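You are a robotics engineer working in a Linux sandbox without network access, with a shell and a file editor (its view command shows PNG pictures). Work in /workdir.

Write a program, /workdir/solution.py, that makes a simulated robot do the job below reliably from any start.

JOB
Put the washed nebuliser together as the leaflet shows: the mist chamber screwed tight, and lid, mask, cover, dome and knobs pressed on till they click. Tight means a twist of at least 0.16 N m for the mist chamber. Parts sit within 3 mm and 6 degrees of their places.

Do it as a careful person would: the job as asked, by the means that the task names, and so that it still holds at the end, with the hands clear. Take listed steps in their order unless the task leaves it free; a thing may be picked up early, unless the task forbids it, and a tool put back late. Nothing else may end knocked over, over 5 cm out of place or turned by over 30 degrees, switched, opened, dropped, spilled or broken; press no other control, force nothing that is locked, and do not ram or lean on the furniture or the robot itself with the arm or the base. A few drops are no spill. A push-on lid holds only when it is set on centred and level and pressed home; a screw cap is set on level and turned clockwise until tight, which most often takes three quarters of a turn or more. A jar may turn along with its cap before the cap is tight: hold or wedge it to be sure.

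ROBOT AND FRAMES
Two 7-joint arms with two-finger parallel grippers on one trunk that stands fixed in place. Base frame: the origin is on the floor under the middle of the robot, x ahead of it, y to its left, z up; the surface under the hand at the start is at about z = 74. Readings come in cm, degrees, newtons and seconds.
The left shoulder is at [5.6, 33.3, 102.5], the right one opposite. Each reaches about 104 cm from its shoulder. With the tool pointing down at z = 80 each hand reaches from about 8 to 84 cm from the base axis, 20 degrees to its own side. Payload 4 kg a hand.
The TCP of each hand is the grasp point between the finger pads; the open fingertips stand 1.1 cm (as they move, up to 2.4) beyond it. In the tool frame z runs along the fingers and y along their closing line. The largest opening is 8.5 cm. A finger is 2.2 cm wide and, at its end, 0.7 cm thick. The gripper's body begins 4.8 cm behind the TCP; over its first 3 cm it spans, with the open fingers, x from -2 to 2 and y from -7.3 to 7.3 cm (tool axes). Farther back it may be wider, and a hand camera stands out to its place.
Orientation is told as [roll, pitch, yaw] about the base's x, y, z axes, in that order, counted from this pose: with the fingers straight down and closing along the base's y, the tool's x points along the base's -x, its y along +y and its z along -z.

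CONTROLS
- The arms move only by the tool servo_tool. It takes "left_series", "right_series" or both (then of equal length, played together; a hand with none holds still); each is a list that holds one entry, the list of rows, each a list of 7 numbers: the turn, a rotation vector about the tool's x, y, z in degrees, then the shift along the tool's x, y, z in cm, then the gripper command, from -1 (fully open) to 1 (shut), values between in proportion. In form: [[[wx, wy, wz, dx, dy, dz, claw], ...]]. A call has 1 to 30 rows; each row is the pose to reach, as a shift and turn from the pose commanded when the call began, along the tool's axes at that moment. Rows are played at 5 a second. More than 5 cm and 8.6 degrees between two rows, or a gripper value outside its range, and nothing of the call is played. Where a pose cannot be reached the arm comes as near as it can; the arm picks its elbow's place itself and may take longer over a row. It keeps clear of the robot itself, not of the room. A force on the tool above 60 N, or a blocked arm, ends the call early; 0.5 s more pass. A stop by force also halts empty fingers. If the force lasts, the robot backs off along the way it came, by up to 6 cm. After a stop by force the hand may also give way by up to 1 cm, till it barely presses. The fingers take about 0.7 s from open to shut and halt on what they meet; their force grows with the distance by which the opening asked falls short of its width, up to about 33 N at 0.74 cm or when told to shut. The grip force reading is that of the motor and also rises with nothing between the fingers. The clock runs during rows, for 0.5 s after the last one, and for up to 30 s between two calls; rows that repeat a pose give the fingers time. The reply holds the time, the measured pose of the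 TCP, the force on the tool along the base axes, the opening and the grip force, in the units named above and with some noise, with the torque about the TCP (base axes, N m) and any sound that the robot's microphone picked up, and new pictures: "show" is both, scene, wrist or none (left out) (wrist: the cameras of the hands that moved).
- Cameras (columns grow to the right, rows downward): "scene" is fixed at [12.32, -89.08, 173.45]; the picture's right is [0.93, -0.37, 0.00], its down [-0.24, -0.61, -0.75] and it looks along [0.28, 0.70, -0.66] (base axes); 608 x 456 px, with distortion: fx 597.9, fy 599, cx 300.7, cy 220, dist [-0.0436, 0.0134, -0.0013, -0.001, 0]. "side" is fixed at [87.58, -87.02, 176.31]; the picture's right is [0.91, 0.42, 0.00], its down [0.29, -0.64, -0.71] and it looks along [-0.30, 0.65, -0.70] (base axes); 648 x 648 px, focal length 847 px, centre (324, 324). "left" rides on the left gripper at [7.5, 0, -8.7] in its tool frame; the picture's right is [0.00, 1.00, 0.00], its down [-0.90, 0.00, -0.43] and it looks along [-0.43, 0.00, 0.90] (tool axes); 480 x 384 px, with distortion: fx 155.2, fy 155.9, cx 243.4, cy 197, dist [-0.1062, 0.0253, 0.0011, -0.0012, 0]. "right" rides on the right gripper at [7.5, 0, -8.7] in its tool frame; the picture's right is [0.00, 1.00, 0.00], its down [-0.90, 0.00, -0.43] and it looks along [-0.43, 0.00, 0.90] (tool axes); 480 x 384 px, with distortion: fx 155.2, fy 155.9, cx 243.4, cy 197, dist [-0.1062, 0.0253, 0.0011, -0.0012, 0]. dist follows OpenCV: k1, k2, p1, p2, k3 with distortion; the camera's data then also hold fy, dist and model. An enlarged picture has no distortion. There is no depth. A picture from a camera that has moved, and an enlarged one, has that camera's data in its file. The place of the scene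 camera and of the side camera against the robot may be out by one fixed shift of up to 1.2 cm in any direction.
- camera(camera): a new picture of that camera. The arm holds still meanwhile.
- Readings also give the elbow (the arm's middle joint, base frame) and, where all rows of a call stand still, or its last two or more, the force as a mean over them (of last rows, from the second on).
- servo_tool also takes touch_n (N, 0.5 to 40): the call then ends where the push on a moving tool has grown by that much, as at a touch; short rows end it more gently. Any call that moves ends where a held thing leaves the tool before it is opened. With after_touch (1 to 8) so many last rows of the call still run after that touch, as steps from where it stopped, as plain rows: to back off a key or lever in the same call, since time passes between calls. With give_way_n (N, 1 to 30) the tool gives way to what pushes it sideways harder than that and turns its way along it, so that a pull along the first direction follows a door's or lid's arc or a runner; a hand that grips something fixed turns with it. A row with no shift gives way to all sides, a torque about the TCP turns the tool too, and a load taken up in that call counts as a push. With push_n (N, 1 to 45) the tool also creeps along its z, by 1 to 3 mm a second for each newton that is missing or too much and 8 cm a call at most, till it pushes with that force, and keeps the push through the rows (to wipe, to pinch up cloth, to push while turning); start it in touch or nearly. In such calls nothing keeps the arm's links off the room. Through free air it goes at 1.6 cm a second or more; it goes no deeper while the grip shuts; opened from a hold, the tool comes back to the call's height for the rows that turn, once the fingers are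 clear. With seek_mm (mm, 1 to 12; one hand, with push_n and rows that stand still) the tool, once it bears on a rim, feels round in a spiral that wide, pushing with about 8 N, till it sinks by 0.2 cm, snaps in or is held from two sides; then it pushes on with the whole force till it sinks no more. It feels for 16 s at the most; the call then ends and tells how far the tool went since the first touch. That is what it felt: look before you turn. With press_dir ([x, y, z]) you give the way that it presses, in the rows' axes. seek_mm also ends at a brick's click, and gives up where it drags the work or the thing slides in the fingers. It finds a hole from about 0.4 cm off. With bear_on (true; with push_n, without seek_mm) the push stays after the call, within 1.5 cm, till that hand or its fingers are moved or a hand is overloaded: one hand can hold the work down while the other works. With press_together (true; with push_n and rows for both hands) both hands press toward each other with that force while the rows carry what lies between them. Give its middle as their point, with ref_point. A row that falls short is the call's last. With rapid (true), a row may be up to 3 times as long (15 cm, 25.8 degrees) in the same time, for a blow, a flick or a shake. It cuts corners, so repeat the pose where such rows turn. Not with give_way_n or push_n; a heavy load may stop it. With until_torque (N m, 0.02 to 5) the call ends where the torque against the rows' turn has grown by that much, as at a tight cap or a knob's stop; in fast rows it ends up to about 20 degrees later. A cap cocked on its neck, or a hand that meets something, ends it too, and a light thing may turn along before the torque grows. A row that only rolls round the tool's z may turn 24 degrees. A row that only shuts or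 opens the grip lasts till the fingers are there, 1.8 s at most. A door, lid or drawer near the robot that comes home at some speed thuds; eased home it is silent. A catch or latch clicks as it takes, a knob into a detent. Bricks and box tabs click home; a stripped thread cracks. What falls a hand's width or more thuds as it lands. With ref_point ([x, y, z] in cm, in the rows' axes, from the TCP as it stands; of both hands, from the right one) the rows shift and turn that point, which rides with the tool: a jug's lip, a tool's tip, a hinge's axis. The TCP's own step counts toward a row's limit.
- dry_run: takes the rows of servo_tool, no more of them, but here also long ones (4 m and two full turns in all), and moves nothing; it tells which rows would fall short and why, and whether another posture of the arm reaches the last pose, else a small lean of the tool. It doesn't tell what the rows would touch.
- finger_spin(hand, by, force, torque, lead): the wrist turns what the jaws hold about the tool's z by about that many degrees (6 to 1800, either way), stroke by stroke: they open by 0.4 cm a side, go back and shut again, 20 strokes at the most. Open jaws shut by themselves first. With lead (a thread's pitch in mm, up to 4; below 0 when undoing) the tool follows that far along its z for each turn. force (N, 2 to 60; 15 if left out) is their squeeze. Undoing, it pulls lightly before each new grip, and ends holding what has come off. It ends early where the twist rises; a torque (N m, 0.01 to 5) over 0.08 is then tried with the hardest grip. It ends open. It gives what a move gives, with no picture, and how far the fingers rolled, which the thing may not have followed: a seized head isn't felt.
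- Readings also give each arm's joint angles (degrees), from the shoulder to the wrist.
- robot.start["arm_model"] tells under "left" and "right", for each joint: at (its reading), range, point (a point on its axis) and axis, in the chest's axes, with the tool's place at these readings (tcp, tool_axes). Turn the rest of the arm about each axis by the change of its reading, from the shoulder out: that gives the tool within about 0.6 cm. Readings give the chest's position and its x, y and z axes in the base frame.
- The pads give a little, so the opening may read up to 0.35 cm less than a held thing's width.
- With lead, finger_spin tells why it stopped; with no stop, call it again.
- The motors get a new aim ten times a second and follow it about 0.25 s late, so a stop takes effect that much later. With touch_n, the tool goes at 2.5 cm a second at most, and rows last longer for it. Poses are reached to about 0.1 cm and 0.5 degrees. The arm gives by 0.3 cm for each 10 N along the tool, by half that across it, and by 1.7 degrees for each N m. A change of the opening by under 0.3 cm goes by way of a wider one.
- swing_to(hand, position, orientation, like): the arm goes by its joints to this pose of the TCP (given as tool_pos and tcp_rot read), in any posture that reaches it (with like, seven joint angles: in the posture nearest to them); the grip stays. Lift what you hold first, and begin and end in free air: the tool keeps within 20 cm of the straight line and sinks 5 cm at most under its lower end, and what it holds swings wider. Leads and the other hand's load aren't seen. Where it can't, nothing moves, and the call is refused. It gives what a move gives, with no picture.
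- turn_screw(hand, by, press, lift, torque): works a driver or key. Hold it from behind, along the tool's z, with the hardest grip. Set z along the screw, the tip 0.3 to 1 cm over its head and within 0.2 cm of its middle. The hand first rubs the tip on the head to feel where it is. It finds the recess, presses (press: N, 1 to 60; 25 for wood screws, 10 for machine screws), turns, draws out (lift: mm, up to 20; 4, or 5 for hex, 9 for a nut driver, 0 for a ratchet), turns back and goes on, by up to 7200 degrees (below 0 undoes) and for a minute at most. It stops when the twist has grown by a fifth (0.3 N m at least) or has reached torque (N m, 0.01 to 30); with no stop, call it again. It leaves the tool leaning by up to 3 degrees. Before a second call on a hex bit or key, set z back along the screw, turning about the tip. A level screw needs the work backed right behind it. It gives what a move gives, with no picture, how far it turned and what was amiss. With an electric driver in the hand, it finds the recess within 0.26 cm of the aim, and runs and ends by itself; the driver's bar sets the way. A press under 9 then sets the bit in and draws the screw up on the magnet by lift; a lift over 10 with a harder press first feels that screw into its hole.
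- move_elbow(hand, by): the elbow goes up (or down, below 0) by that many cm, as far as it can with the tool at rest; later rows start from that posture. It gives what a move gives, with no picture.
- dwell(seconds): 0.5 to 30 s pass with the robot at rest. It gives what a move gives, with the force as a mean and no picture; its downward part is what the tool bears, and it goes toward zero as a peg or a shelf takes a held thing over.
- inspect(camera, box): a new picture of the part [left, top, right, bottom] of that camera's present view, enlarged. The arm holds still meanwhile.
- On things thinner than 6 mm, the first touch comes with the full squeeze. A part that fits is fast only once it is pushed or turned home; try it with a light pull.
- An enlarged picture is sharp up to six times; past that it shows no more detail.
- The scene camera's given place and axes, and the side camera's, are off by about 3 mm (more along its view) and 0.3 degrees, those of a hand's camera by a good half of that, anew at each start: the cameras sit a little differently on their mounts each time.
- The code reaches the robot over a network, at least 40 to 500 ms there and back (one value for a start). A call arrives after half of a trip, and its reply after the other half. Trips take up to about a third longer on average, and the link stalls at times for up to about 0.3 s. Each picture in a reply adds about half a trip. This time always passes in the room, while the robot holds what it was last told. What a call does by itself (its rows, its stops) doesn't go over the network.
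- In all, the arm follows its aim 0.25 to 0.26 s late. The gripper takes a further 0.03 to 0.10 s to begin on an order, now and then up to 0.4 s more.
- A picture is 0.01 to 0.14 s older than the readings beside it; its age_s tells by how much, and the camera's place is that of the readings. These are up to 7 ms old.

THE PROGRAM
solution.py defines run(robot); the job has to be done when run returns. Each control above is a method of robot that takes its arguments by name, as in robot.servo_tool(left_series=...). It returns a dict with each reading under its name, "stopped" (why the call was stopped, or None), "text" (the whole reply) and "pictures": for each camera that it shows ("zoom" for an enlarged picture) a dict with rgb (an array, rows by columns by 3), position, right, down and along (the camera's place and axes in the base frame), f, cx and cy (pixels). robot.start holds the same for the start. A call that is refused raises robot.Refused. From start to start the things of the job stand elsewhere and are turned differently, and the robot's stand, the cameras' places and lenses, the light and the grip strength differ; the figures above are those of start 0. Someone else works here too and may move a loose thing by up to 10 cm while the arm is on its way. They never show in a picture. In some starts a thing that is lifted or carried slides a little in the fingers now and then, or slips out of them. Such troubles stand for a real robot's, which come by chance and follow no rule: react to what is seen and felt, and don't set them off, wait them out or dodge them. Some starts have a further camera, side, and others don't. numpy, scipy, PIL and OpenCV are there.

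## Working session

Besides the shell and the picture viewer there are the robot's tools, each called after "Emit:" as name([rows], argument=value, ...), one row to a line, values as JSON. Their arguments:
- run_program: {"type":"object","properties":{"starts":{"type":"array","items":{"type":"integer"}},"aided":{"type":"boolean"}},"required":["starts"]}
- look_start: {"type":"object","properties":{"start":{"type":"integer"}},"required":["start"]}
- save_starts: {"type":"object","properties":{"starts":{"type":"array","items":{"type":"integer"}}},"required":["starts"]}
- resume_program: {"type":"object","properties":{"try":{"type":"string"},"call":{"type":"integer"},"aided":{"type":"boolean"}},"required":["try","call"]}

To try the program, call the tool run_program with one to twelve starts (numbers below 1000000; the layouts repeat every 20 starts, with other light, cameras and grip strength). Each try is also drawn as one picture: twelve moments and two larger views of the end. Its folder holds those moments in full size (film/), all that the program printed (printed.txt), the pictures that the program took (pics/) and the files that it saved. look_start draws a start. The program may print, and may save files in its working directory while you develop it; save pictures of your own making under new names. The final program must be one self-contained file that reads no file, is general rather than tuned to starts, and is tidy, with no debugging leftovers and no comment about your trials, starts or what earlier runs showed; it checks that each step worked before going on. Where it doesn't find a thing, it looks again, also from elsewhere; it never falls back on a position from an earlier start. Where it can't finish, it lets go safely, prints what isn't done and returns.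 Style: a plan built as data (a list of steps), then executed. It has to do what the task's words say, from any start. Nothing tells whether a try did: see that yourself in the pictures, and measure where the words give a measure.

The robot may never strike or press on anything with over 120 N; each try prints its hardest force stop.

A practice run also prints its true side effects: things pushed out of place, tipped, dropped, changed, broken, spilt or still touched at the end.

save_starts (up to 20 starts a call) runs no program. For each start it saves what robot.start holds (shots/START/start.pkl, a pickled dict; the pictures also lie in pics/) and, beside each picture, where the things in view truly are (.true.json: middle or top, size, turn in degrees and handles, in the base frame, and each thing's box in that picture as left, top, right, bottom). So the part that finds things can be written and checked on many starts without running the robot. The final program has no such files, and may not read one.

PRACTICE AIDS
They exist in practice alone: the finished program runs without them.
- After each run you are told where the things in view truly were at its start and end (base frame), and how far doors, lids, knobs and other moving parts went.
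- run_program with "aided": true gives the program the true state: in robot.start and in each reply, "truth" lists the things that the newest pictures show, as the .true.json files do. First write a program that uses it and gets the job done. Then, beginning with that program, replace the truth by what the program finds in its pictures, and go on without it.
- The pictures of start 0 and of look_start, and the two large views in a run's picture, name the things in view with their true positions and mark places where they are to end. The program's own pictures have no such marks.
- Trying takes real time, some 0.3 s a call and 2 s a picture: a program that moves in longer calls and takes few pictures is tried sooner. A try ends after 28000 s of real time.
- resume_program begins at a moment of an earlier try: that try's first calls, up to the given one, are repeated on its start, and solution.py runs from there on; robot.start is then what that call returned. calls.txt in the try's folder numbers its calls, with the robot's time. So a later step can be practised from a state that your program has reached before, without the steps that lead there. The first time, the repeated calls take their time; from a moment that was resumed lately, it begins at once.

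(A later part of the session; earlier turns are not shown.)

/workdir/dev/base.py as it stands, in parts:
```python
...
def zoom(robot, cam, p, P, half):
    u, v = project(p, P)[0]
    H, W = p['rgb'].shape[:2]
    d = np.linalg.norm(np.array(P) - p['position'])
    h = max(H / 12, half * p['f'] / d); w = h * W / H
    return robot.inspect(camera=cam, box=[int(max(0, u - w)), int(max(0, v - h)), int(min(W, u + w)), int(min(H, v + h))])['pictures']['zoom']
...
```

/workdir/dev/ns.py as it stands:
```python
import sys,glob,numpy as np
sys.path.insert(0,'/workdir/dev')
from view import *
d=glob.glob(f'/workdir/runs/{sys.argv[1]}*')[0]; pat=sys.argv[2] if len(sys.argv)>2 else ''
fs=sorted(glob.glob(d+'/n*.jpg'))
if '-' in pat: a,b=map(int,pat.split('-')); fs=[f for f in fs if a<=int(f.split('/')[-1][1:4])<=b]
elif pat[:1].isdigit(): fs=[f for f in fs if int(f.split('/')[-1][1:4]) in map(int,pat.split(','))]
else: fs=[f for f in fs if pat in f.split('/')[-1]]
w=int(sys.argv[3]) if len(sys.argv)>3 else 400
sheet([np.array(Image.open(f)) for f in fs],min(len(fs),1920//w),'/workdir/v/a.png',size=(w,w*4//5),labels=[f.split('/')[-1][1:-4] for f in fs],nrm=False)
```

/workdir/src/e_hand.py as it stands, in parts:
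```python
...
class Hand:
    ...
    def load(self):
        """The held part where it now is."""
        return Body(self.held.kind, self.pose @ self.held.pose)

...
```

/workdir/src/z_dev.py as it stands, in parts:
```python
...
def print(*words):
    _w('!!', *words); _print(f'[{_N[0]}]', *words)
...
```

```bash
cd /workdir && python dev/ns.py 042_start93 82,83,84,85,91,97,103,109,115,121,122,127 400
```

```text
(no output)
```

View /workdir/v/a.png

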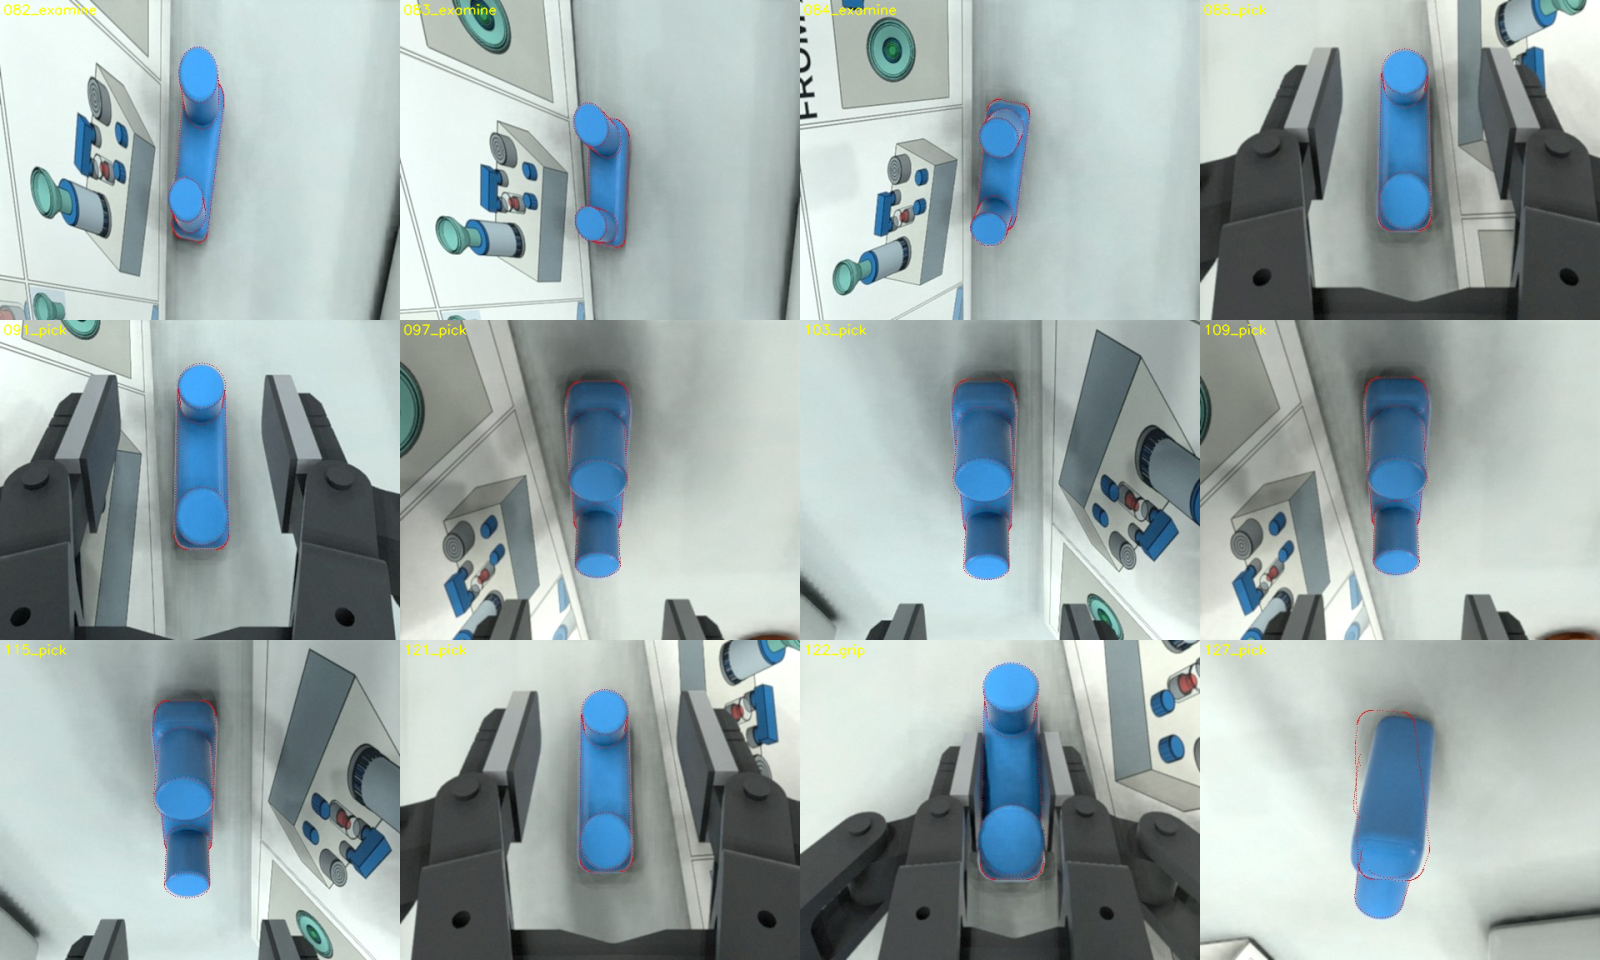

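Emit:
run_program(starts=[99,100,101,102,103,104,105,106,107,108])

```text
start 99: the program ran to its end; ended at 586 s after 325 calls; force stops 0; side effects: none; picture: runs/043_start99/film.png
truly, at the start (base frame, cm): nebuliser unit middle [41.6, -1.9, 78.6], turned -22.0 degrees; tank seal middle [65.9, 37.7, 74.7], turned -97.0 degrees; solution cup middle [32.7, 15.1, 75.8], turned -42.0 degrees; splash guard middle [60.3, -6.3, 75.6], turned 72.0 degrees; air duct middle [59.0, -15.8, 76.0], turned 100.0 degrees; air filter middle [50.5, -28.3, 75.0], turned -68.0 degrees; water float middle [54.7, -19.8, 75.2], turned 74.0 degrees; mist chamber middle [62.0, 4.9, 77.7], turned 40.0 degrees; chamber lid middle [54.0, 26.6, 75.7], turned 118.0 degrees; round face mask middle [40.7, 36.8, 76.7], turned -75.0 degrees; filter cover middle [59.1, -37.7, 75.2], turned 151.0 degrees; float dome middle [41.5, -25.0, 75.7], turned -159.0 degrees; control knob middle [46.5, -34.8, 74.9], turned -131.0 degrees; control knob middle [38.8, -17.4, 74.9], turned 132.0 degrees; battery pack middle [65.0, -52.0, 80.8], turned -90.0 degrees; black plug middle [49.6, -56.0, 74.7], turned -90.0 degrees
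truly, at the end (base frame, cm): nebuliser unit middle [41.6, -1.9, 78.6], turned -23.0 degrees; tank seal middle [36.3, 1.2, 83.1], turned -65.0 degrees; solution cup middle [36.3, 1.1, 83.4], turned -45.0 degrees; splash guard middle [36.2, 1.3, 88.7], turned 81.0 degrees; air duct middle [44.4, 2.4, 83.0], turned -23.0 degrees; air filter middle [50.8, -1.8, 82.0], turned -38.0 degrees; water float middle [42.7, -2.7, 82.2], turned 103.0 degrees; mist chamber middle [36.2, 1.2, 85.6], turned -107.0 degrees; chamber lid middle [36.2, 1.3, 90.4], turned 90.0 degrees; round face mask middle [36.2, 1.3, 92.6], turned -121.0 degrees; filter cover middle [50.8, -1.8, 82.3], turned 136.0 degrees; float dome middle [42.6, -2.7, 82.7], turned -127.0 degrees; control knob middle [48.2, -9.0, 81.9], turned -102.0 degrees; control knob middle [43.2, -7.5, 81.9], turned 148.0 degrees; thumb nut middle [36.5, 50.0, 74.8], turned 90.0 degrees; thumb nut middle [36.5, 44.0, 74.8], turned 90.0 degrees
The nebuliser is put together.

start 100: the program ran to its end; ended at 720 s after 401 calls; force stops 0; side effects: none; picture: runs/043_start100/film.png
truly, at the start (base frame, cm): nebuliser unit middle [54.5, 5.3, 78.6], turned 82.0 degrees; tank seal middle [52.3, 26.8, 74.7], turned 136.0 degrees; solution cup middle [79.1, 38.1, 75.8], turned 20.0 degrees; splash guard middle [69.3, 30.2, 75.6], turned -176.0 degrees; air duct middle [61.9, -32.8, 76.0], turned 30.0 degrees; air filter middle [72.2, -24.1, 75.0], turned 133.0 degrees; water float middle [49.8, -30.7, 75.2], turned -112.0 degrees; mist chamber middle [72.6, 14.5, 77.7], turned 176.0 degrees; chamber lid middle [39.9, 2.7, 75.7], turned -113.0 degrees; round face mask middle [44.0, 34.2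, 76.7], turned 178.0 degrees; filter cover middle [76.5, -10.0, 75.2], turned 8.0 degrees; float dome middle [49.8, -14.2, 75.7], turned -172.0 degrees; control knob middle [40.2, 18.1, 74.9], turned 173.0 degrees; control knob middle [73.1, -1.6, 74.9], turned 45.0 degrees; thumb nut middle [46.5, 49.0, 74.8], turned 90.0 degrees; clamp bar middle [62.0, 48.5, 74.6], turned -90.0 degrees
truly, at the end (base frame, cm): nebuliser unit middle [54.5, 5.3, 78.6], turned 82.0 degrees; tank seal middle [52.8, -0.7, 83.1], turned 91.0 degrees; solution cup middle [52.8, -0.7, 83.4], turned -147.0 degrees; splash guard middle [52.8, -0.8, 88.7], turned 155.0 degrees; air duct middle [49.6, 6.9, 83.0], turned 82.0 degrees; air filter middle [52.1, 14.0, 82.0], turned 147.0 degrees; water float middle [55.0, 6.5, 82.2], turned -67.0 degrees; mist chamber middle [52.8, -0.8, 85.6], turned -127.0 degrees; chamber lid middle [52.8, -0.8, 90.3], turned 18.0 degrees; round face mask middle [52.8, -0.8, 92.5], turned 147.0 degrees; filter cover middle [52.1, 14.1, 82.3], turned 173.0 degrees; float dome middle [55.0, 6.4, 82.7], turned -155.0 degrees; control knob middle [59.5, 8.2, 81.9], turned -158.0 degrees; control knob middle [59.7, 13.4, 81.9], turned -107.0 degrees; thumb nut middle [46.5, 49.0, 74.8], turned 90.0 degrees; thumb nut middle [46.5, 55.0, 74.8], turned 90.0 degrees
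truly, parts that move: monitor switch turns from -10 (shut) to 10 (open) degrees: -10 at the start, -10 to -10 on the way, -10 at the end
control knob: it is not where it was seen
The nebuliser is put together.

start 101: the program ran to its end; ended at 652 s after 363 calls; force stops 0; side effects: none; picture: runs/043_start101/film.png
truly, at the start (base frame, cm): nebuliser unit middle [43.9, -2.8, 78.6], turned -90.0 degrees; tank seal middle [57.6, 10.4, 74.7], turned 89.0 degrees; solution cup middle [40.3, 35.6, 75.8], turned -35.0 degrees; splash guard middle [38.7, 15.6, 75.6], turned -119.0 degrees; air duct middle [30.5, -38.2, 76.0], turned 179.0 degrees; air filter middle [40.5, -30.5, 75.0], turned -140.0 degrees; water float middle [28.8, -24.6, 75.2], turned -69.0 degrees; mist chamber middle [25.4, 28.1, 77.7], turned -144.0 degrees; chamber lid middle [47.4, 25.0, 75.7], turned 18.0 degrees; round face mask middle [27.3, 1.3, 76.7], turned 67.0 degrees; filter cover middle [47.9, -32.7, 75.2], turned 33.0 degrees; float dome middle [40.3, -20.9, 75.7], turned -177.0 degrees; control knob middle [56.1, -0.3, 74.9], turned 76.0 degrees; control knob middle [58.0, -7.8, 74.9], turned -46.0 degrees; nebuliser leaflet middle [73.5, 1.7, 87.3], turned -94.0 degrees; clamp bar middle [47.0, 43.5, 74.6], turned -90.0 degrees
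truly, at the end (base frame, cm): nebuliser unit middle [43.9, -2.8, 78.6], turned -90.0 degrees; tank seal middle [44.7, 3.4, 83.1], turned -167.0 degrees; solution cup middle [44.7, 3.4, 83.4], turned -64.0 degrees; splash guard middle [44.6, 3.3, 88.7], turned -134.0 degrees; air duct middle [48.8, -3.7, 83.0], turned -90.0 degrees; air filter middle [47.5, -11.2, 82.0], turned -111.0 degrees; water float middle [43.4, -4.0, 82.2], turned 101.0 degrees; mist chamber middle [44.6, 3.4, 85.6], turned -151.0 degrees; chamber lid middle [44.6, 3.4, 90.3], turned -11.0 degrees; round face mask middle [44.6, 3.4, 92.5], turned 82.0 degrees; filter cover middle [47.5, -11.2, 82.3], turned 33.0 degrees; float dome middle [43.5, -4.0, 82.7], turned 138.0 degrees; control knob middle [39.9, -11.7, 81.9], turned 107.0 degrees; control knob middle [39.3, -6.5, 81.9], turned -16.0 degrees; winder cheek middle [47.0, 55.0, 76.8], turned -90.0 degrees; thumb nut middle [31.5, 50.0, 74.8], turned 90.0 degrees
air duct: it is not where it was seen
The nebuliser is put together.

start 102: the program ran to its end; ended at 590 s after 323 calls; force stops 0; side effects: none; picture: runs/043_start102/film.png
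truly, at the start (base frame, cm): nebuliser unit middle [55.1, 0.4, 78.6], turned -80.0 degrees; tank seal middle [42.3, 19.6, 74.7], turned 32.0 degrees; solution cup middle [35.2, 9.1, 75.8], turned 21.0 degrees; splash guard middle [50.6, 31.1, 75.6], turned 21.0 degrees; air duct middle [69.1, 12.4, 76.0], turned 84.0 degrees; air filter middle [37.1, -24.0, 75.0], turned 24.0 degrees; water float middle [47.4, -25.4, 75.2], turned 108.0 degrees; mist chamber middle [52.3, 42.0, 77.7], turned -152.0 degrees; chamber lid middle [52.8, 18.8, 75.7], turned 141.0 degrees; round face mask middle [40.8, 30.8, 76.7], turned 97.0 degrees; filter cover middle [72.8, -23.4, 75.2], turned 167.0 degrees; float dome middle [47.5, -20.8, 75.7], turned -85.0 degrees; control knob middle [53.0, -22.1, 74.9], turned 141.0 degrees; control knob middle [41.4, 2.6, 74.9], turned 83.0 degrees; thumb nut middle [41.5, 49.0, 74.8], turned 90.0 degrees; clamp bar middle [57.0, 48.5, 74.6], turned -90.0 degrees
truly, at the end (base frame, cm): nebuliser unit middle [54.2, 2.7, 78.6], turned -85.0 degrees; tank seal middle [54.5, 9.0, 83.1], turned -2.0 degrees; solution cup middle [54.5, 9.0, 83.4], turned 32.0 degrees; splash guard middle [54.5, 9.0, 88.7], turned -9.0 degrees; air duct middle [59.3, 2.3, 83.0], turned 95.0 degrees; air filter middle [58.6, -5.2, 82.0], turned 37.0 degrees; water float middle [54.0, 1.5, 82.2], turned 49.0 degrees; mist chamber middle [54.4, 9.0, 85.6], turned 29.0 degrees; chamber lid middle [54.4, 9.0, 90.3], turned 51.0 degrees; round face mask middle [54.4, 9.0, 92.5], turned 68.0 degrees; filter cover middle [58.6, -5.3, 82.3], turned 131.0 degrees; float dome middle [53.9, 1.5, 82.7], turned -75.0 degrees; control knob middle [50.0, -1.3, 81.9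], turned 153.0 degrees; control knob middle [51.1, -6.4, 81.9], turned -147.0 degrees; thumb nut middle [41.5, 49.0, 74.8], turned 90.0 degrees; thumb nut middle [41.5, 55.0, 74.8], turned 90.0 degrees
truly, parts that move: monitor switch turns from -10 (shut) to 10 (open) degrees: -10 at the start, -10 to -10 on the way, -10 at the end
mist chamber: it did not go in
The nebuliser is put together.

start 103: the program ran to its end; ended at 714 s after 368 calls; force stops 0; side effects: none; picture: runs/043_start103/film.png
truly, at the start (base frame, cm): nebuliser unit middle [48.8, -6.3, 78.6], turned -95.0 degrees; tank seal middle [32.7, -16.7, 74.7], turned 11.0 degrees; solution cup middle [40.7, 15.4, 75.8], turned -89.0 degrees; splash guard middle [59.2, 23.1, 75.6], turned -107.0 degrees; air duct middle [32.7, 4.2, 76.0], turned 112.0 degrees; air filter middle [62.3, -18.2, 75.0], turned -135.0 degrees; water float middle [35.8, -25.8, 75.2], turned 72.0 degrees; mist chamber middle [62.9, 9.5, 77.7], turned -82.0 degrees; chamber lid middle [48.9, 15.3, 75.7], turned -154.0 degrees; round face mask middle [49.1, 26.3, 76.7], turned 11.0 degrees; filter cover middle [42.6, -32.3, 75.2], turned 23.0 degrees; float dome middle [55.0, -23.0, 75.7], turned 104.0 degrees; control knob middle [61.1, -9.0, 74.9], turned -49.0 degrees; control knob middle [32.8, -39.1, 74.9], turned -13.0 degrees; clamp bar middle [52.0, 38.5, 74.6], turned -90.0 degrees; thumb nut middle [36.5, 39.0, 74.8], turned 90.0 degrees
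truly, at the end (base frame, cm): nebuliser unit middle [48.8, -6.3, 78.6], turned -95.0 degrees; tank seal middle [50.2, -0.2, 83.1], turned 126.0 degrees; solution cup middle [50.1, -0.2, 83.4], turned -89.0 degrees; splash guard middle [50.2, -0.2, 88.7], turned -108.0 degrees; air duct middle [53.7, -7.7, 83.0], turned 85.0 degrees; air filter middle [51.5, -15.0, 82.0], turned 94.0 degrees; water float middle [48.3, -7.4, 82.2], turned 87.0 degrees; mist chamber middle [50.1, -0.2, 85.6], turned 145.0 degrees; chamber lid middle [50.1, -0.2, 90.3], turned -154.0 degrees; round face mask middle [50.1, -0.2, 92.5], turned 1.0 degrees; filter cover middle [51.6, -15.0, 82.3], turned 37.0 degrees; float dome middle [48.3, -7.5, 82.7], turned -121.0 degrees; control knob middle [43.9, -9.5, 81.9], turned -19.0 degrees; control knob middle [44.0, -14.7, 81.9], turned -47.0 degrees; thumb nut middle [36.5, 51.0, 74.8], turned 90.0 degrees; thumb nut middle [36.5, 45.0, 74.8], turned 90.0 degrees
control knob: it left the fingers
solution cup: it is not where it was seen
The nebuliser is put together.

start 104: the program ran to its end; ended at 560 s after 330 calls; force stops 0; side effects: none; picture: runs/043_start104/film.png
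truly, at the start (base frame, cm): nebuliser unit middle [54.0, -2.0, 78.6], turned -90.0 degrees; tank seal middle [48.4, 31.3, 74.7], turned 180.0 degrees; solution cup middle [40.8, -2.8, 75.8], turned 39.0 degrees; splash guard middle [66.3, 27.4, 75.6], turned 46.0 degrees; air duct middle [37.6, -12.5, 76.0], turned 133.0 degrees; air filter middle [50.5, -19.8, 75.0], turned -161.0 degrees; water float middle [48.5, -24.8, 75.2], turned -149.0 degrees; mist chamber middle [67.7, 17.7, 77.7], turned -127.0 degrees; chamber lid middle [67.7, -12.3, 75.7], turned -60.0 degrees; round face mask middle [45.0, 15.5, 76.7], turned 74.0 degrees; filter cover middle [58.0, -32.6, 75.2], turned -28.0 degrees; float dome middle [58.1, -21.2, 75.7], turned -55.0 degrees; control knob middle [35.2, -25.5, 74.9], turned -11.0 degrees; control knob middle [34.2, -2.4, 74.9], turned -119.0 degrees; clamp bar middle [57.0, 43.5, 74.6], turned -90.0 degrees; thumb nut middle [41.5, 44.0, 74.8], turned 90.0 degrees
truly, at the end (base frame, cm): nebuliser unit middle [54.0, -2.0, 78.6], turned -90.0 degrees; tank seal middle [54.8, 4.2, 83.1], turned -150.0 degrees; solution cup middle [54.8, 4.2, 83.4], turned -126.0 degrees; splash guard middle [54.8, 4.2, 88.7], turned 61.0 degrees; air duct middle [59.0, -2.9, 83.0], turned -90.0 degrees; air filter middle [57.6, -10.3, 82.0], turned 154.0 degrees; water float middle [53.6, -3.2, 82.2], turned -135.0 degrees; mist chamber middle [54.8, 4.2, 85.6], turned 87.0 degrees; chamber lid middle [54.8, 4.2, 90.3], turned -60.0 degrees; round face mask middle [54.8, 4.2, 92.5], turned 89.0 degrees; filter cover middle [57.6, -10.4, 82.3], turned -28.0 degrees; float dome middle [53.6, -3.2, 82.7], turned 19.0 degrees; control knob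 middle [49.4, -5.6, 81.9], turned 5.0 degrees; control knob middle [50.0, -10.8, 81.9], turned -104.0 degrees; thumb nut middle [41.5, 50.0, 74.8], turned 90.0 degrees; thumb nut middle [41.5, 44.0, 74.8], turned 90.0 degrees
The nebuliser is put together.

start 105: the program ran to its end; ended at 616 s after 358 calls; force stops 0; side effects: none; picture: runs/043_start105/film.png
truly, at the start (base frame, cm): nebuliser unit middle [57.6, -6.0, 78.6], turned 88.0 degrees; tank seal middle [65.1, 13.8, 74.7], turned 55.0 degrees; solution cup middle [38.7, 25.5, 75.8], turned 156.0 degrees; splash guard middle [40.1, 17.6, 75.6], turned 13.0 degrees; air duct middle [56.9, -36.5, 76.0], turned 94.0 degrees; air filter middle [55.8, -26.5, 75.0], turned 4.0 degrees; water float middle [43.4, -14.5, 75.2], turned -27.0 degrees; mist chamber middle [59.2, 27.9, 77.7], turned -54.0 degrees; chamber lid middle [48.0, 16.4, 75.7], turned 90.0 degrees; round face mask middle [38.3, 6.8, 76.7], turned -37.0 degrees; filter cover middle [47.8, -26.3, 75.2], turned -113.0 degrees; float dome middle [65.0, -43.7, 75.7], turned -143.0 degrees; control knob middle [42.4, -3.3, 74.9], turned -167.0 degrees; control knob middle [39.9, -20.0, 74.9], turned 39.0 degrees; thumb nut middle [36.5, 39.0, 74.8], turned 90.0 degrees; clamp bar middle [52.0, 38.5, 74.6], turned -90.0 degrees
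truly, at the end (base frame, cm): nebuliser unit middle [57.6, -6.0, 78.6], turned 88.0 degrees; tank seal middle [56.7, -12.2, 83.1], turned 69.0 degrees; solution cup middle [56.7, -12.3, 83.4], turned 126.0 degrees; splash guard middle [56.6, -12.2, 88.7], turned -32.0 degrees; air duct middle [52.7, -4.9, 83.0], turned -92.0 degrees; air filter middle [54.3, 2.5, 82.0], turned 64.0 degrees; water float middle [58.1, -4.8, 82.2], turned 33.0 degrees; mist chamber middle [56.7, -12.2, 85.6], turned -47.0 degrees; chamber lid middle [56.7, -12.2, 90.3], turned 60.0 degrees; round face mask middle [56.7, -12.2, 92.5], turned -67.0 degrees; filter cover middle [54.3, 2.5, 82.3], turned -87.0 degrees; float dome middle [58.1, -4.8, 82.7], turned -172.0 degrees; control knob middle [61.9, 2.7, 81.9], turned 73.0 degrees; control knob middle [62.3, -2.5, 81.9], turned 54.0 degrees; thumb nut middle [36.5, 51.0, 74.8], turned 90.0 degrees; thumb nut middle [36.5, 45.0, 74.8], turned 90.0 degrees
filter cover: it is not where it was seen
The nebuliser is put together.

start 106: the program ran to its end; ended at 601 s after 358 calls; force stops 0; side effects: none; picture: runs/043_start106/film.png
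truly, at the start (base frame, cm): nebuliser unit middle [43.2, -7.3, 78.6], turned -99.0 degrees; tank seal middle [27.7, -10.0, 74.7], turned 147.0 degrees; solution cup middle [57.1, 30.2, 75.8], turned -4.0 degrees; splash guard middle [36.8, -24.5, 75.6], turned 170.0 degrees; air duct middle [63.7, -30.8, 76.0], turned 101.0 degrees; air filter middle [48.7, -33.5, 75.0], turned -177.0 degrees; water float middle [58.8, -37.8, 75.2], turned 21.0 degrees; mist chamber middle [36.3, 12.4, 77.7], turned -51.0 degrees; chamber lid middle [36.7, 27.5, 75.7], turned 7.0 degrees; round face mask middle [49.6, 16.9, 76.7], turned -21.0 degrees; filter cover middle [61.5, -2.8, 75.2], turned 135.0 degrees; float dome middle [56.0, -20.5, 75.7], turned 133.0 degrees; control knob middle [25.0, -19.9, 74.9], turned -151.0 degrees; control knob middle [22.7, -34.3, 74.9], turned -99.0 degrees; battery pack middle [60.0, -57.0, 80.8], turned -90.0 degrees; black plug middle [44.6, -61.0, 74.7], turned -90.0 degrees
truly, at the end (base frame, cm): nebuliser unit middle [48.4, -3.7, 78.6], turned -93.0 degrees; tank seal middle [49.5, 2.4, 83.1], turned -167.0 degrees; solution cup middle [49.5, 2.5, 83.4], turned 13.0 degrees; splash guard middle [49.5, 2.4, 88.7], turned -160.0 degrees; air duct middle [53.3, -4.8, 83.0], turned -94.0 degrees; air filter middle [51.5, -12.3, 82.0], turned -146.0 degrees; water float middle [47.9, -4.9, 82.2], turned 50.0 degrees; mist chamber middle [49.5, 2.4, 85.6], turned 132.0 degrees; chamber lid middle [49.5, 2.4, 90.3], turned -8.0 degrees; round face mask middle [49.5, 2.4, 92.5], turned -36.0 degrees; filter cover middle [51.5, -12.3, 82.3], turned 165.0 degrees; float dome middle [47.9, -4.9, 82.7], turned -165.0 degrees; control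 knob middle [43.6, -7.0, 81.9], turned -121.0 degrees; control knob middle [43.8, -12.2, 81.9], turned 37.0 degrees; winder cheek middle [47.0, 50.0, 76.8], turned -90.0 degrees; winder cheek middle [47.0, 56.0, 76.8], turned -90.0 degrees
The nebuliser is put together.

start 107: the program ran to its end; ended at 645 s after 343 calls; force stops 0; side effects: none; picture: runs/043_start107/film.png
truly, at the start (base frame, cm): nebuliser unit middle [54.2, -10.1, 78.6], turned -115.0 degrees; tank seal middle [31.8, 22.9, 74.7], turned -89.0 degrees; solution cup middle [41.7, 14.7, 75.8], turned 166.0 degrees; splash guard middle [36.5, -11.0, 75.6], turned 11.0 degrees; air duct middle [35.5, -34.9, 76.0], turned -112.0 degrees; air filter middle [47.5, -60.5, 75.0], turned 130.0 degrees; water float middle [38.4, -16.9, 75.2], turned 178.0 degrees; mist chamber middle [60.4, 15.2, 77.7], turned -124.0 degrees; chamber lid middle [35.7, 3.0, 75.7], turned 58.0 degrees; round face mask middle [50.8, 13.2, 76.7], turned 118.0 degrees; filter cover middle [56.8, -48.9, 75.2], turned 86.0 degrees; float dome middle [43.4, -44.5, 75.7], turned 141.0 degrees; control knob middle [29.5, -13.2, 74.9], turned 165.0 degrees; control knob middle [55.9, -40.4, 74.9], turned -161.0 degrees; clamp bar middle [52.0, 28.5, 74.6], turned -90.0 degrees; thumb nut middle [36.5, 29.0, 74.8], turned 90.0 degrees
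truly, at the end (base frame, cm): nebuliser unit middle [54.2, -10.1, 78.6], turned -115.0 degrees; tank seal middle [57.5, -4.8, 83.1], turned 147.0 degrees; solution cup middle [57.6, -4.9, 83.4], turned 166.0 degrees; splash guard middle [57.5, -4.8, 88.7], turned 11.0 degrees; air duct middle [58.4, -13.1, 83.0], turned -115.0 degrees; air filter middle [54.0, -19.2, 82.0], turned 131.0 degrees; water float middle [53.4, -11.1, 82.2], turned -122.0 degrees; mist chamber middle [57.5, -4.8, 85.6], turned 74.0 degrees; chamber lid middle [57.5, -4.8, 90.3], turned 74.0 degrees; round face mask middle [57.5, -4.8, 92.5], turned 118.0 degrees; filter cover middle [54.0, -19.3, 82.3], turned 57.0 degrees; float dome middle [53.3, -11.1, 82.7], turned -174.0 degrees; control knob middle [48.5, -11.5, 81.9], turned 151.0 degrees; control knob middle [46.9, -16.5, 81.9], turned -88.0 degrees; thumb nut middle [36.5, 47.0, 74.8], turned 90.0 degrees; thumb nut middle [36.5, 41.0, 74.8], turned 90.0 degrees
The nebuliser is put together.

start 108: the program ran to its end; ended at 555 s after 345 calls; force stops 0; side effects: none; picture: runs/043_start108/film.png
truly, at the start (base frame, cm): nebuliser unit middle [47.7, -4.3, 78.6], turned -92.0 degrees; tank seal middle [50.1, 19.6, 74.7], turned -94.0 degrees; solution cup middle [60.5, 34.2, 75.8], turned 24.0 degrees; splash guard middle [32.4, 3.2, 75.6], turned -40.0 degrees; air duct middle [43.7, -33.4, 76.0], turned -174.0 degrees; air filter middle [34.6, -9.7, 75.0], turned -139.0 degrees; water float middle [56.6, -18.8, 75.2], turned -4.0 degrees; mist chamber middle [37.0, 32.8, 77.7], turned -116.0 degrees; chamber lid middle [59.7, 18.6, 75.7], turned 12.0 degrees; round face mask middle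 [46.1, 30.1, 76.7], turned -166.0 degrees; filter cover middle [53.7, -26.3, 75.2], turned -40.0 degrees; float dome middle [60.2, -11.4, 75.7], turned -86.0 degrees; control knob middle [39.7, -28.0, 74.9], turned 4.0 degrees; control knob middle [39.0, -21.9, 74.9], turned -140.0 degrees; nebuliser leaflet middle [75.6, -12.8, 87.3], turned -91.0 degrees; battery pack middle [60.0, -52.0, 80.8], turned -90.0 degrees
truly, at the end (base frame, cm): nebuliser unit middle [47.8, -4.3, 78.6], turned -92.0 degrees; tank seal middle [48.8, 1.9, 83.1], turned -125.0 degrees; solution cup middle [48.7, 1.9, 83.4], turned 54.0 degrees; splash guard middle [48.8, 1.9, 88.7], turned -25.0 degrees; air duct middle [52.7, -5.3, 83.0], turned -91.0 degrees; air filter middle [51.2, -12.8, 82.0], turned -124.0 degrees; water float middle [47.3, -5.4, 82.2], turned 86.0 degrees; mist chamber middle [48.7, 1.9, 85.6], turned 36.0 degrees; chamber lid middle [48.7, 1.9, 90.3], turned 43.0 degrees; round face mask middle [48.7, 1.9, 92.5], turned 164.0 degrees; filter cover middle [51.1, -12.8, 82.3], turned -41.0 degrees; float dome middle [47.3, -5.5, 82.7], turned -56.0 degrees; control knob middle [43.1, -7.8, 81.9], turned 78.0 degrees; control knob middle [43.5, -13.0, 81.9], turned -139.0 degrees; winder cheek middle [47.0, 55.0, 76.8], turned -90.0 degrees; thumb nut middle [31.5, 50.0, 74.8], turned 90.0 degrees
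The nebuliser is put together.
```

View /workdir/runs/043_start106/film.png

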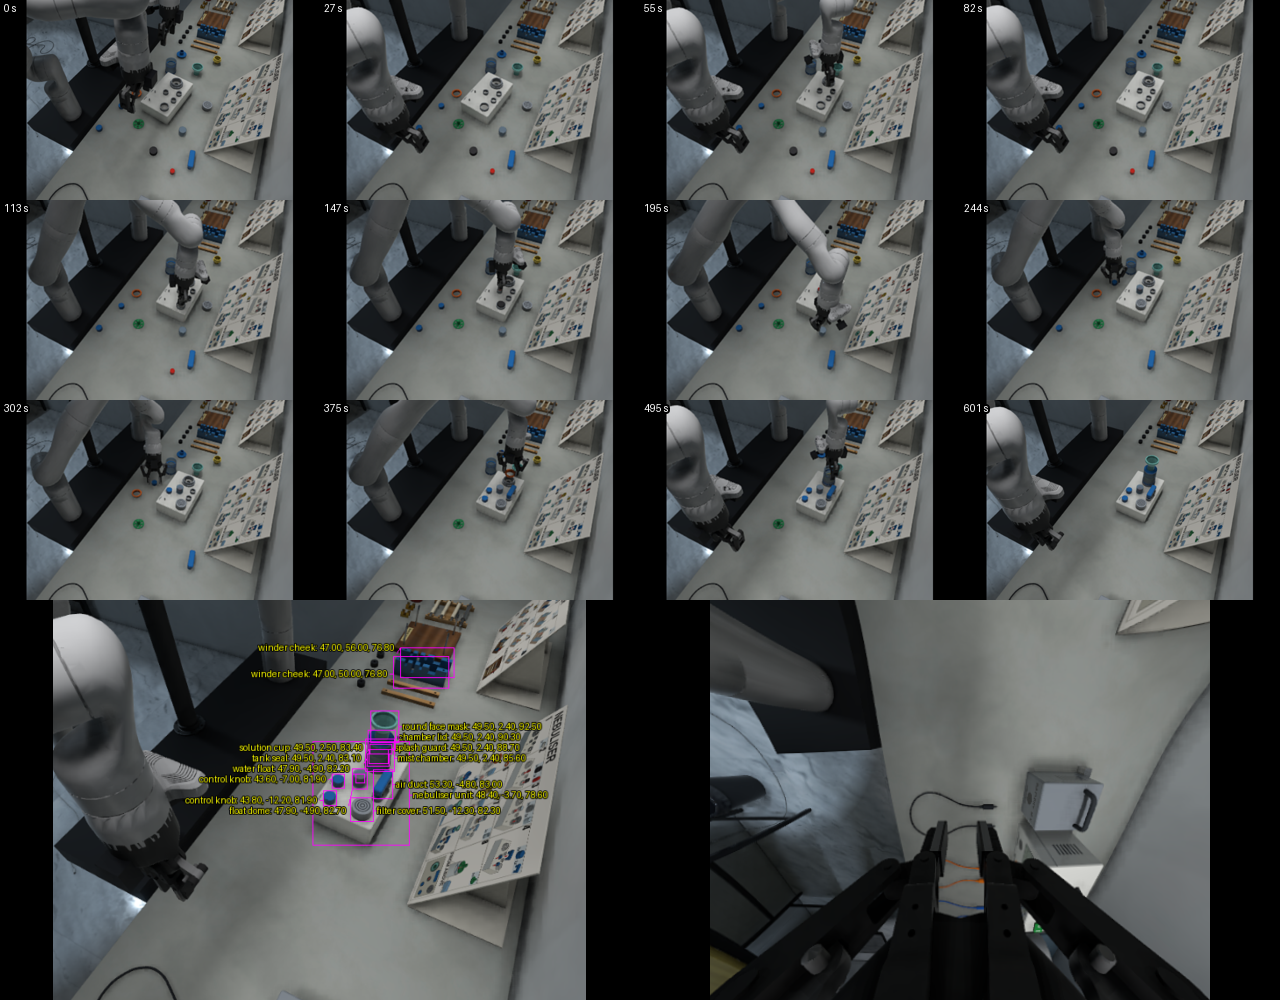

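```bash
cd /workdir && cat dev/cp.py; ls runs/043_start106/pics | head -4; ls runs/043_start106/pics | wc -l; cat runs/043_start106/pics/$(ls runs/043_start106/pics | grep json | sed -n 20p); grep -n -E "finger_spin|swing" runs/043_start102/calls.txt runs/043_start106/calls.txt runs/043_start99/calls.txt
```

```text
import sys,glob; sys.path.insert(0,'/workdir/dev')
from view import *
d='/workdir/runs/'+sys.argv[1]; a,b=int(sys.argv[2]),int(sys.argv[3]); w=int(sys.argv[4]) if len(sys.argv)>4 else 480
calls=[int(l.split()[0]) for l in open(d+'/calls.txt') if 'inspect' in l]
fs=sorted(glob.glob(d+'/pics/*zoom.png'))
sel=[(c,f) for c,f in zip(calls,fs) if a<=c<=b]
sheet([np.array(Image.open(f).convert('RGB')) for c,f in sel],1920//w,'/workdir/v/a.png',size=(w,w*4//5),labels=[f'call {c} pic {f.split("/")[-1][:3]}' for c,f in sel])
000_left.json
000_left.png
000_right.json
000_right.png
194
{"position": [42.79, -7.21, 109.66], "right": [1.0, -0.0006, 0.0001], "down": [-0.0005, -0.902, 0.4318], "along": [-0.0001, -0.4318, -0.902], "f": 274.8, "cx": 238.3, "cy": 392.6, "age_s": 0.037}runs/043_start102/calls.txt:2:2 4.3 s swing_to
runs/043_start102/calls.txt:4:4 13.4 s swing_to
runs/043_start102/calls.txt:257:257 483.9 s finger_spin
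runs/043_start106/calls.txt:2:2 5.8 s swing_to
runs/043_start106/calls.txt:4:4 10.5 s swing_to
runs/043_start106/calls.txt:288:288 495.2 s finger_spin
runs/043_start99/calls.txt:2:2 5.5 s swing_to
runs/043_start99/calls.txt:4:4 9.5 s swing_to
runs/043_start99/calls.txt:250:250 459.0 s finger_spin
```

```bash
cd /workdir && python - <<'EOF'
import glob, json
d='runs/043_start106'
calls=[l.split() for l in open(d+'/calls.txt') if 'inspect' in l]
for c,f in list(zip(calls,sorted(glob.glob(d+'/pics/*zoom.json'))))[:16]:
    print(c[0],c[1],json.load(open(f))['position'])
EOF
python dev/cp.py 043_start106 10 32 320; cp v/a.png v/a106.png; sed -n 228,258p runs/043_start102/calls.txt | tr '\n' ';'; python dev/cp.py 043_start102 205 262 320; cp v/a.png v/a102.png
```

```text
6 11.9 [35.98, -47.95, 109.78]
8 14.2 [59.8, -47.98, 109.88]
10 16.6 [59.97, -24.0, 109.65]
12 18.9 [36.0, -23.93, 109.84]
14 21.2 [36.02, 0.1, 109.76]
16 23.5 [60.06, -0.13, 109.7]
19 28.1 [35.99, 44.22, 109.73]
21 30.5 [59.99, 44.15, 109.57]
23 32.6 [59.71, 22.01, 109.77]
25 34.9 [36.02, 22.22, 109.93]
27 38.6 [43.17, -7.3, 101.54]
29 41.3 [42.82, -7.14, 104.71]
31 44.0 [42.72, -7.0, 98.77]
33 48.1 [42.71, -7.28, 101.54]
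35 55.0 [43.02, -7.17, 98.76]
38 64.0 [42.79, -7.21, 109.66]
228 361.1 s servo_tool;229 363.6 s servo_tool;230 365.1 s servo_tool;231 365.2 s inspect;232 368.5 s servo_tool;233 368.6 s inspect;234 369.2 s inspect;235 370.6 s servo_tool;236 371.8 s servo_tool;237 373.1 s servo_tool;238 374.3 s servo_tool;239 378.2 s servo_tool;240 379.4 s servo_tool;241 381.0 s servo_tool;242 394.1 s servo_tool;243 411.4 s servo_tool;244 413.6 s servo_tool;245 415.3 s servo_tool;246 417.9 s servo_tool;247 418.0 s inspect;248 421.6 s servo_tool;249 421.8 s inspect;250 422.3 s inspect;251 423.8 s servo_tool;252 425.0 s servo_tool;253 426.2 s servo_tool;254 430.9 s servo_tool;255 432.7 s servo_tool;256 434.6 s servo_tool;257 483.9 s finger_spin;258 484.9 s servo_tool;
```

View /workdir/v/a106.png

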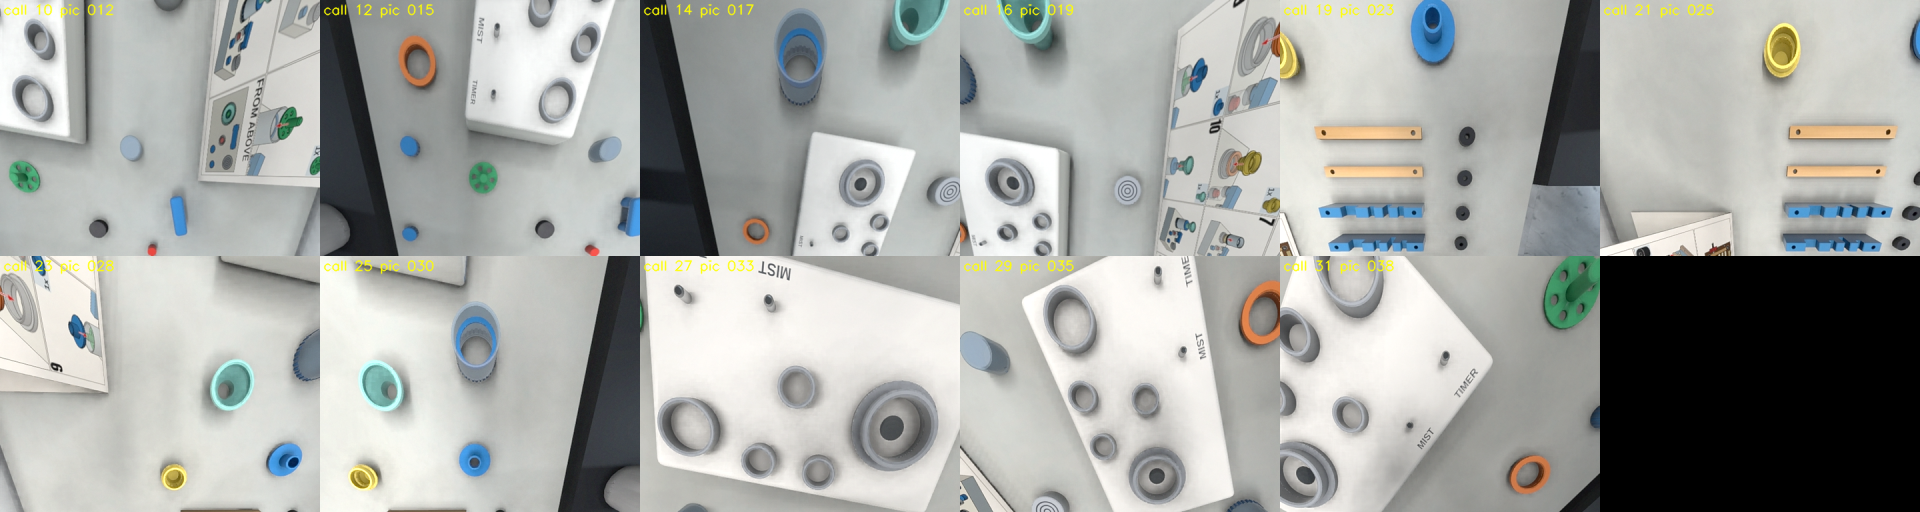

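View /workdir/v/a102.png

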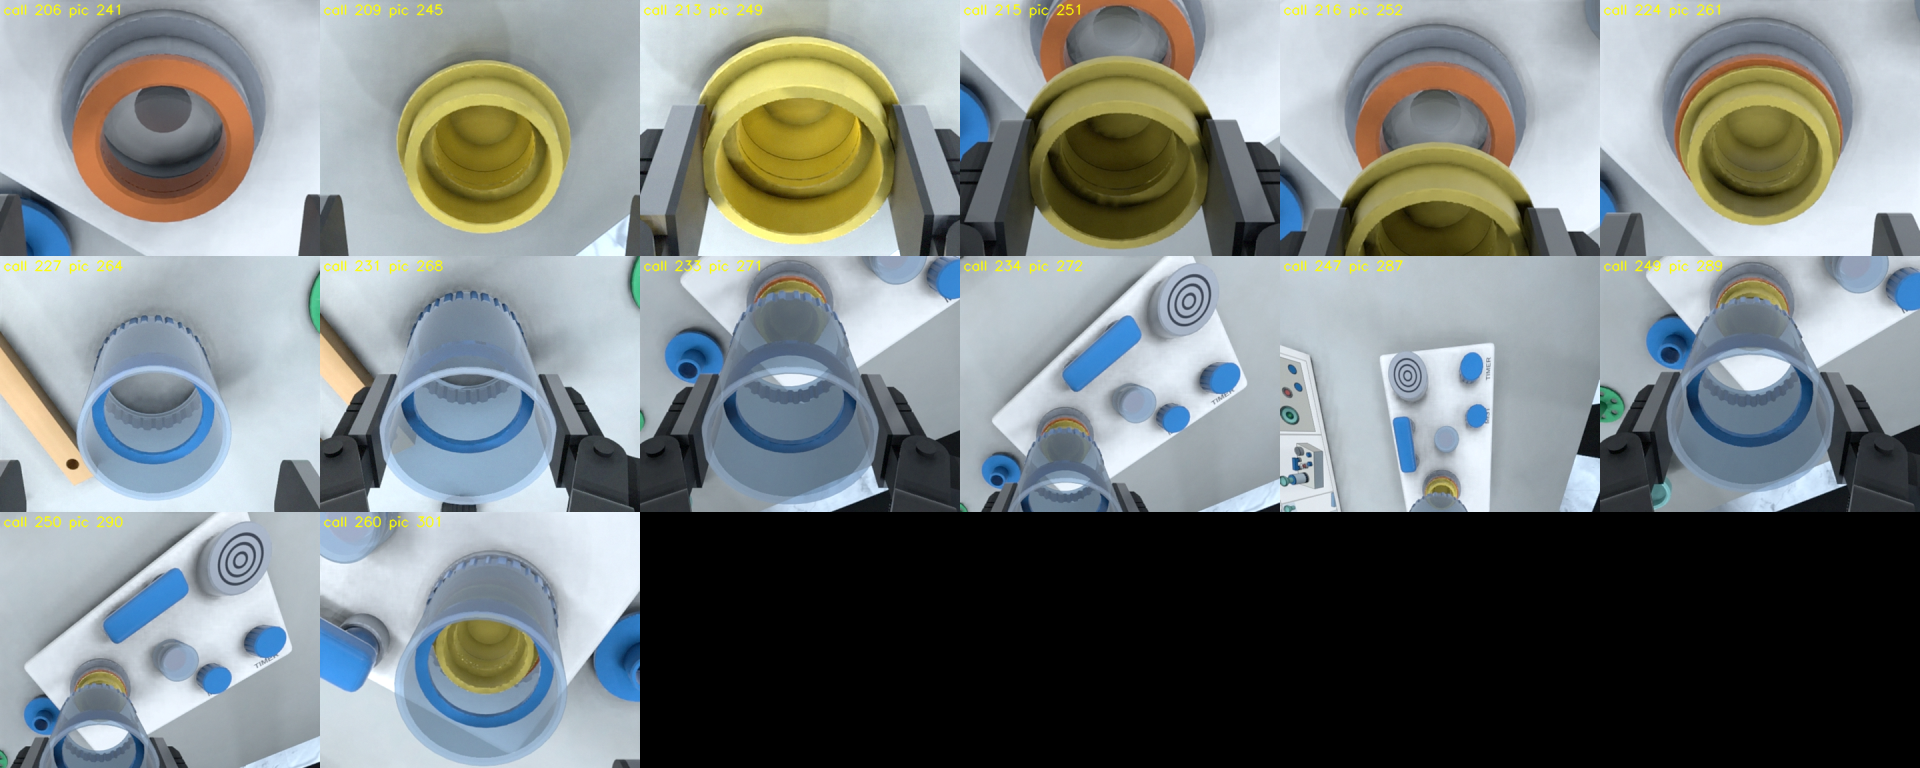

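```bash
cd /workdir && sed -n 268,326p runs/043_start99/calls.txt | awk '{printf "%s %s %s; ", $1,$2,substr($4,1,4)}'; python dev/cp.py 043_start99 252 330 384
```

```text
268 487.8 serv; 269 489.8 serv; 270 491.1 serv; 271 495.6 serv; 272 497.6 serv; 273 499.6 serv; 274 500.9 serv; 275 502.7 serv; 276 502.9 insp; 277 506.9 serv; 278 510.2 serv; 279 513.3 serv; 280 513.6 insp; 281 514.9 serv; 282 517.0 serv; 283 518.3 serv; 284 518.5 insp; 285 522.2 serv; 286 522.4 insp; 287 523.1 insp; 288 524.4 serv; 289 525.8 serv; 290 527.1 serv; 291 528.4 serv; 292 529.9 serv; 293 531.2 serv; 294 534.0 serv; 295 535.3 serv; 296 537.6 serv; 297 539.5 serv; 298 541.5 serv; 299 543.0 serv; 300 544.7 serv; 301 544.9 insp; 302 548.8 serv; 303 551.4 serv; 304 551.6 insp; 305 553.0 serv; 306 555.0 serv; 307 556.4 serv; 308 557.9 serv; 309 558.2 insp; 310 561.7 serv; 311 561.9 insp; 312 562.6 insp; 313 564.2 serv; 314 565.5 serv; 315 566.9 serv; 316 570.8 serv; 317 572.8 serv; 318 574.7 serv; 319 576.0 serv; 320 577.8 serv; 321 578.0 insp; 322 580.6 serv; 323 580.8 insp; 324 582.5 insp; 325 586.0 serv; 
```

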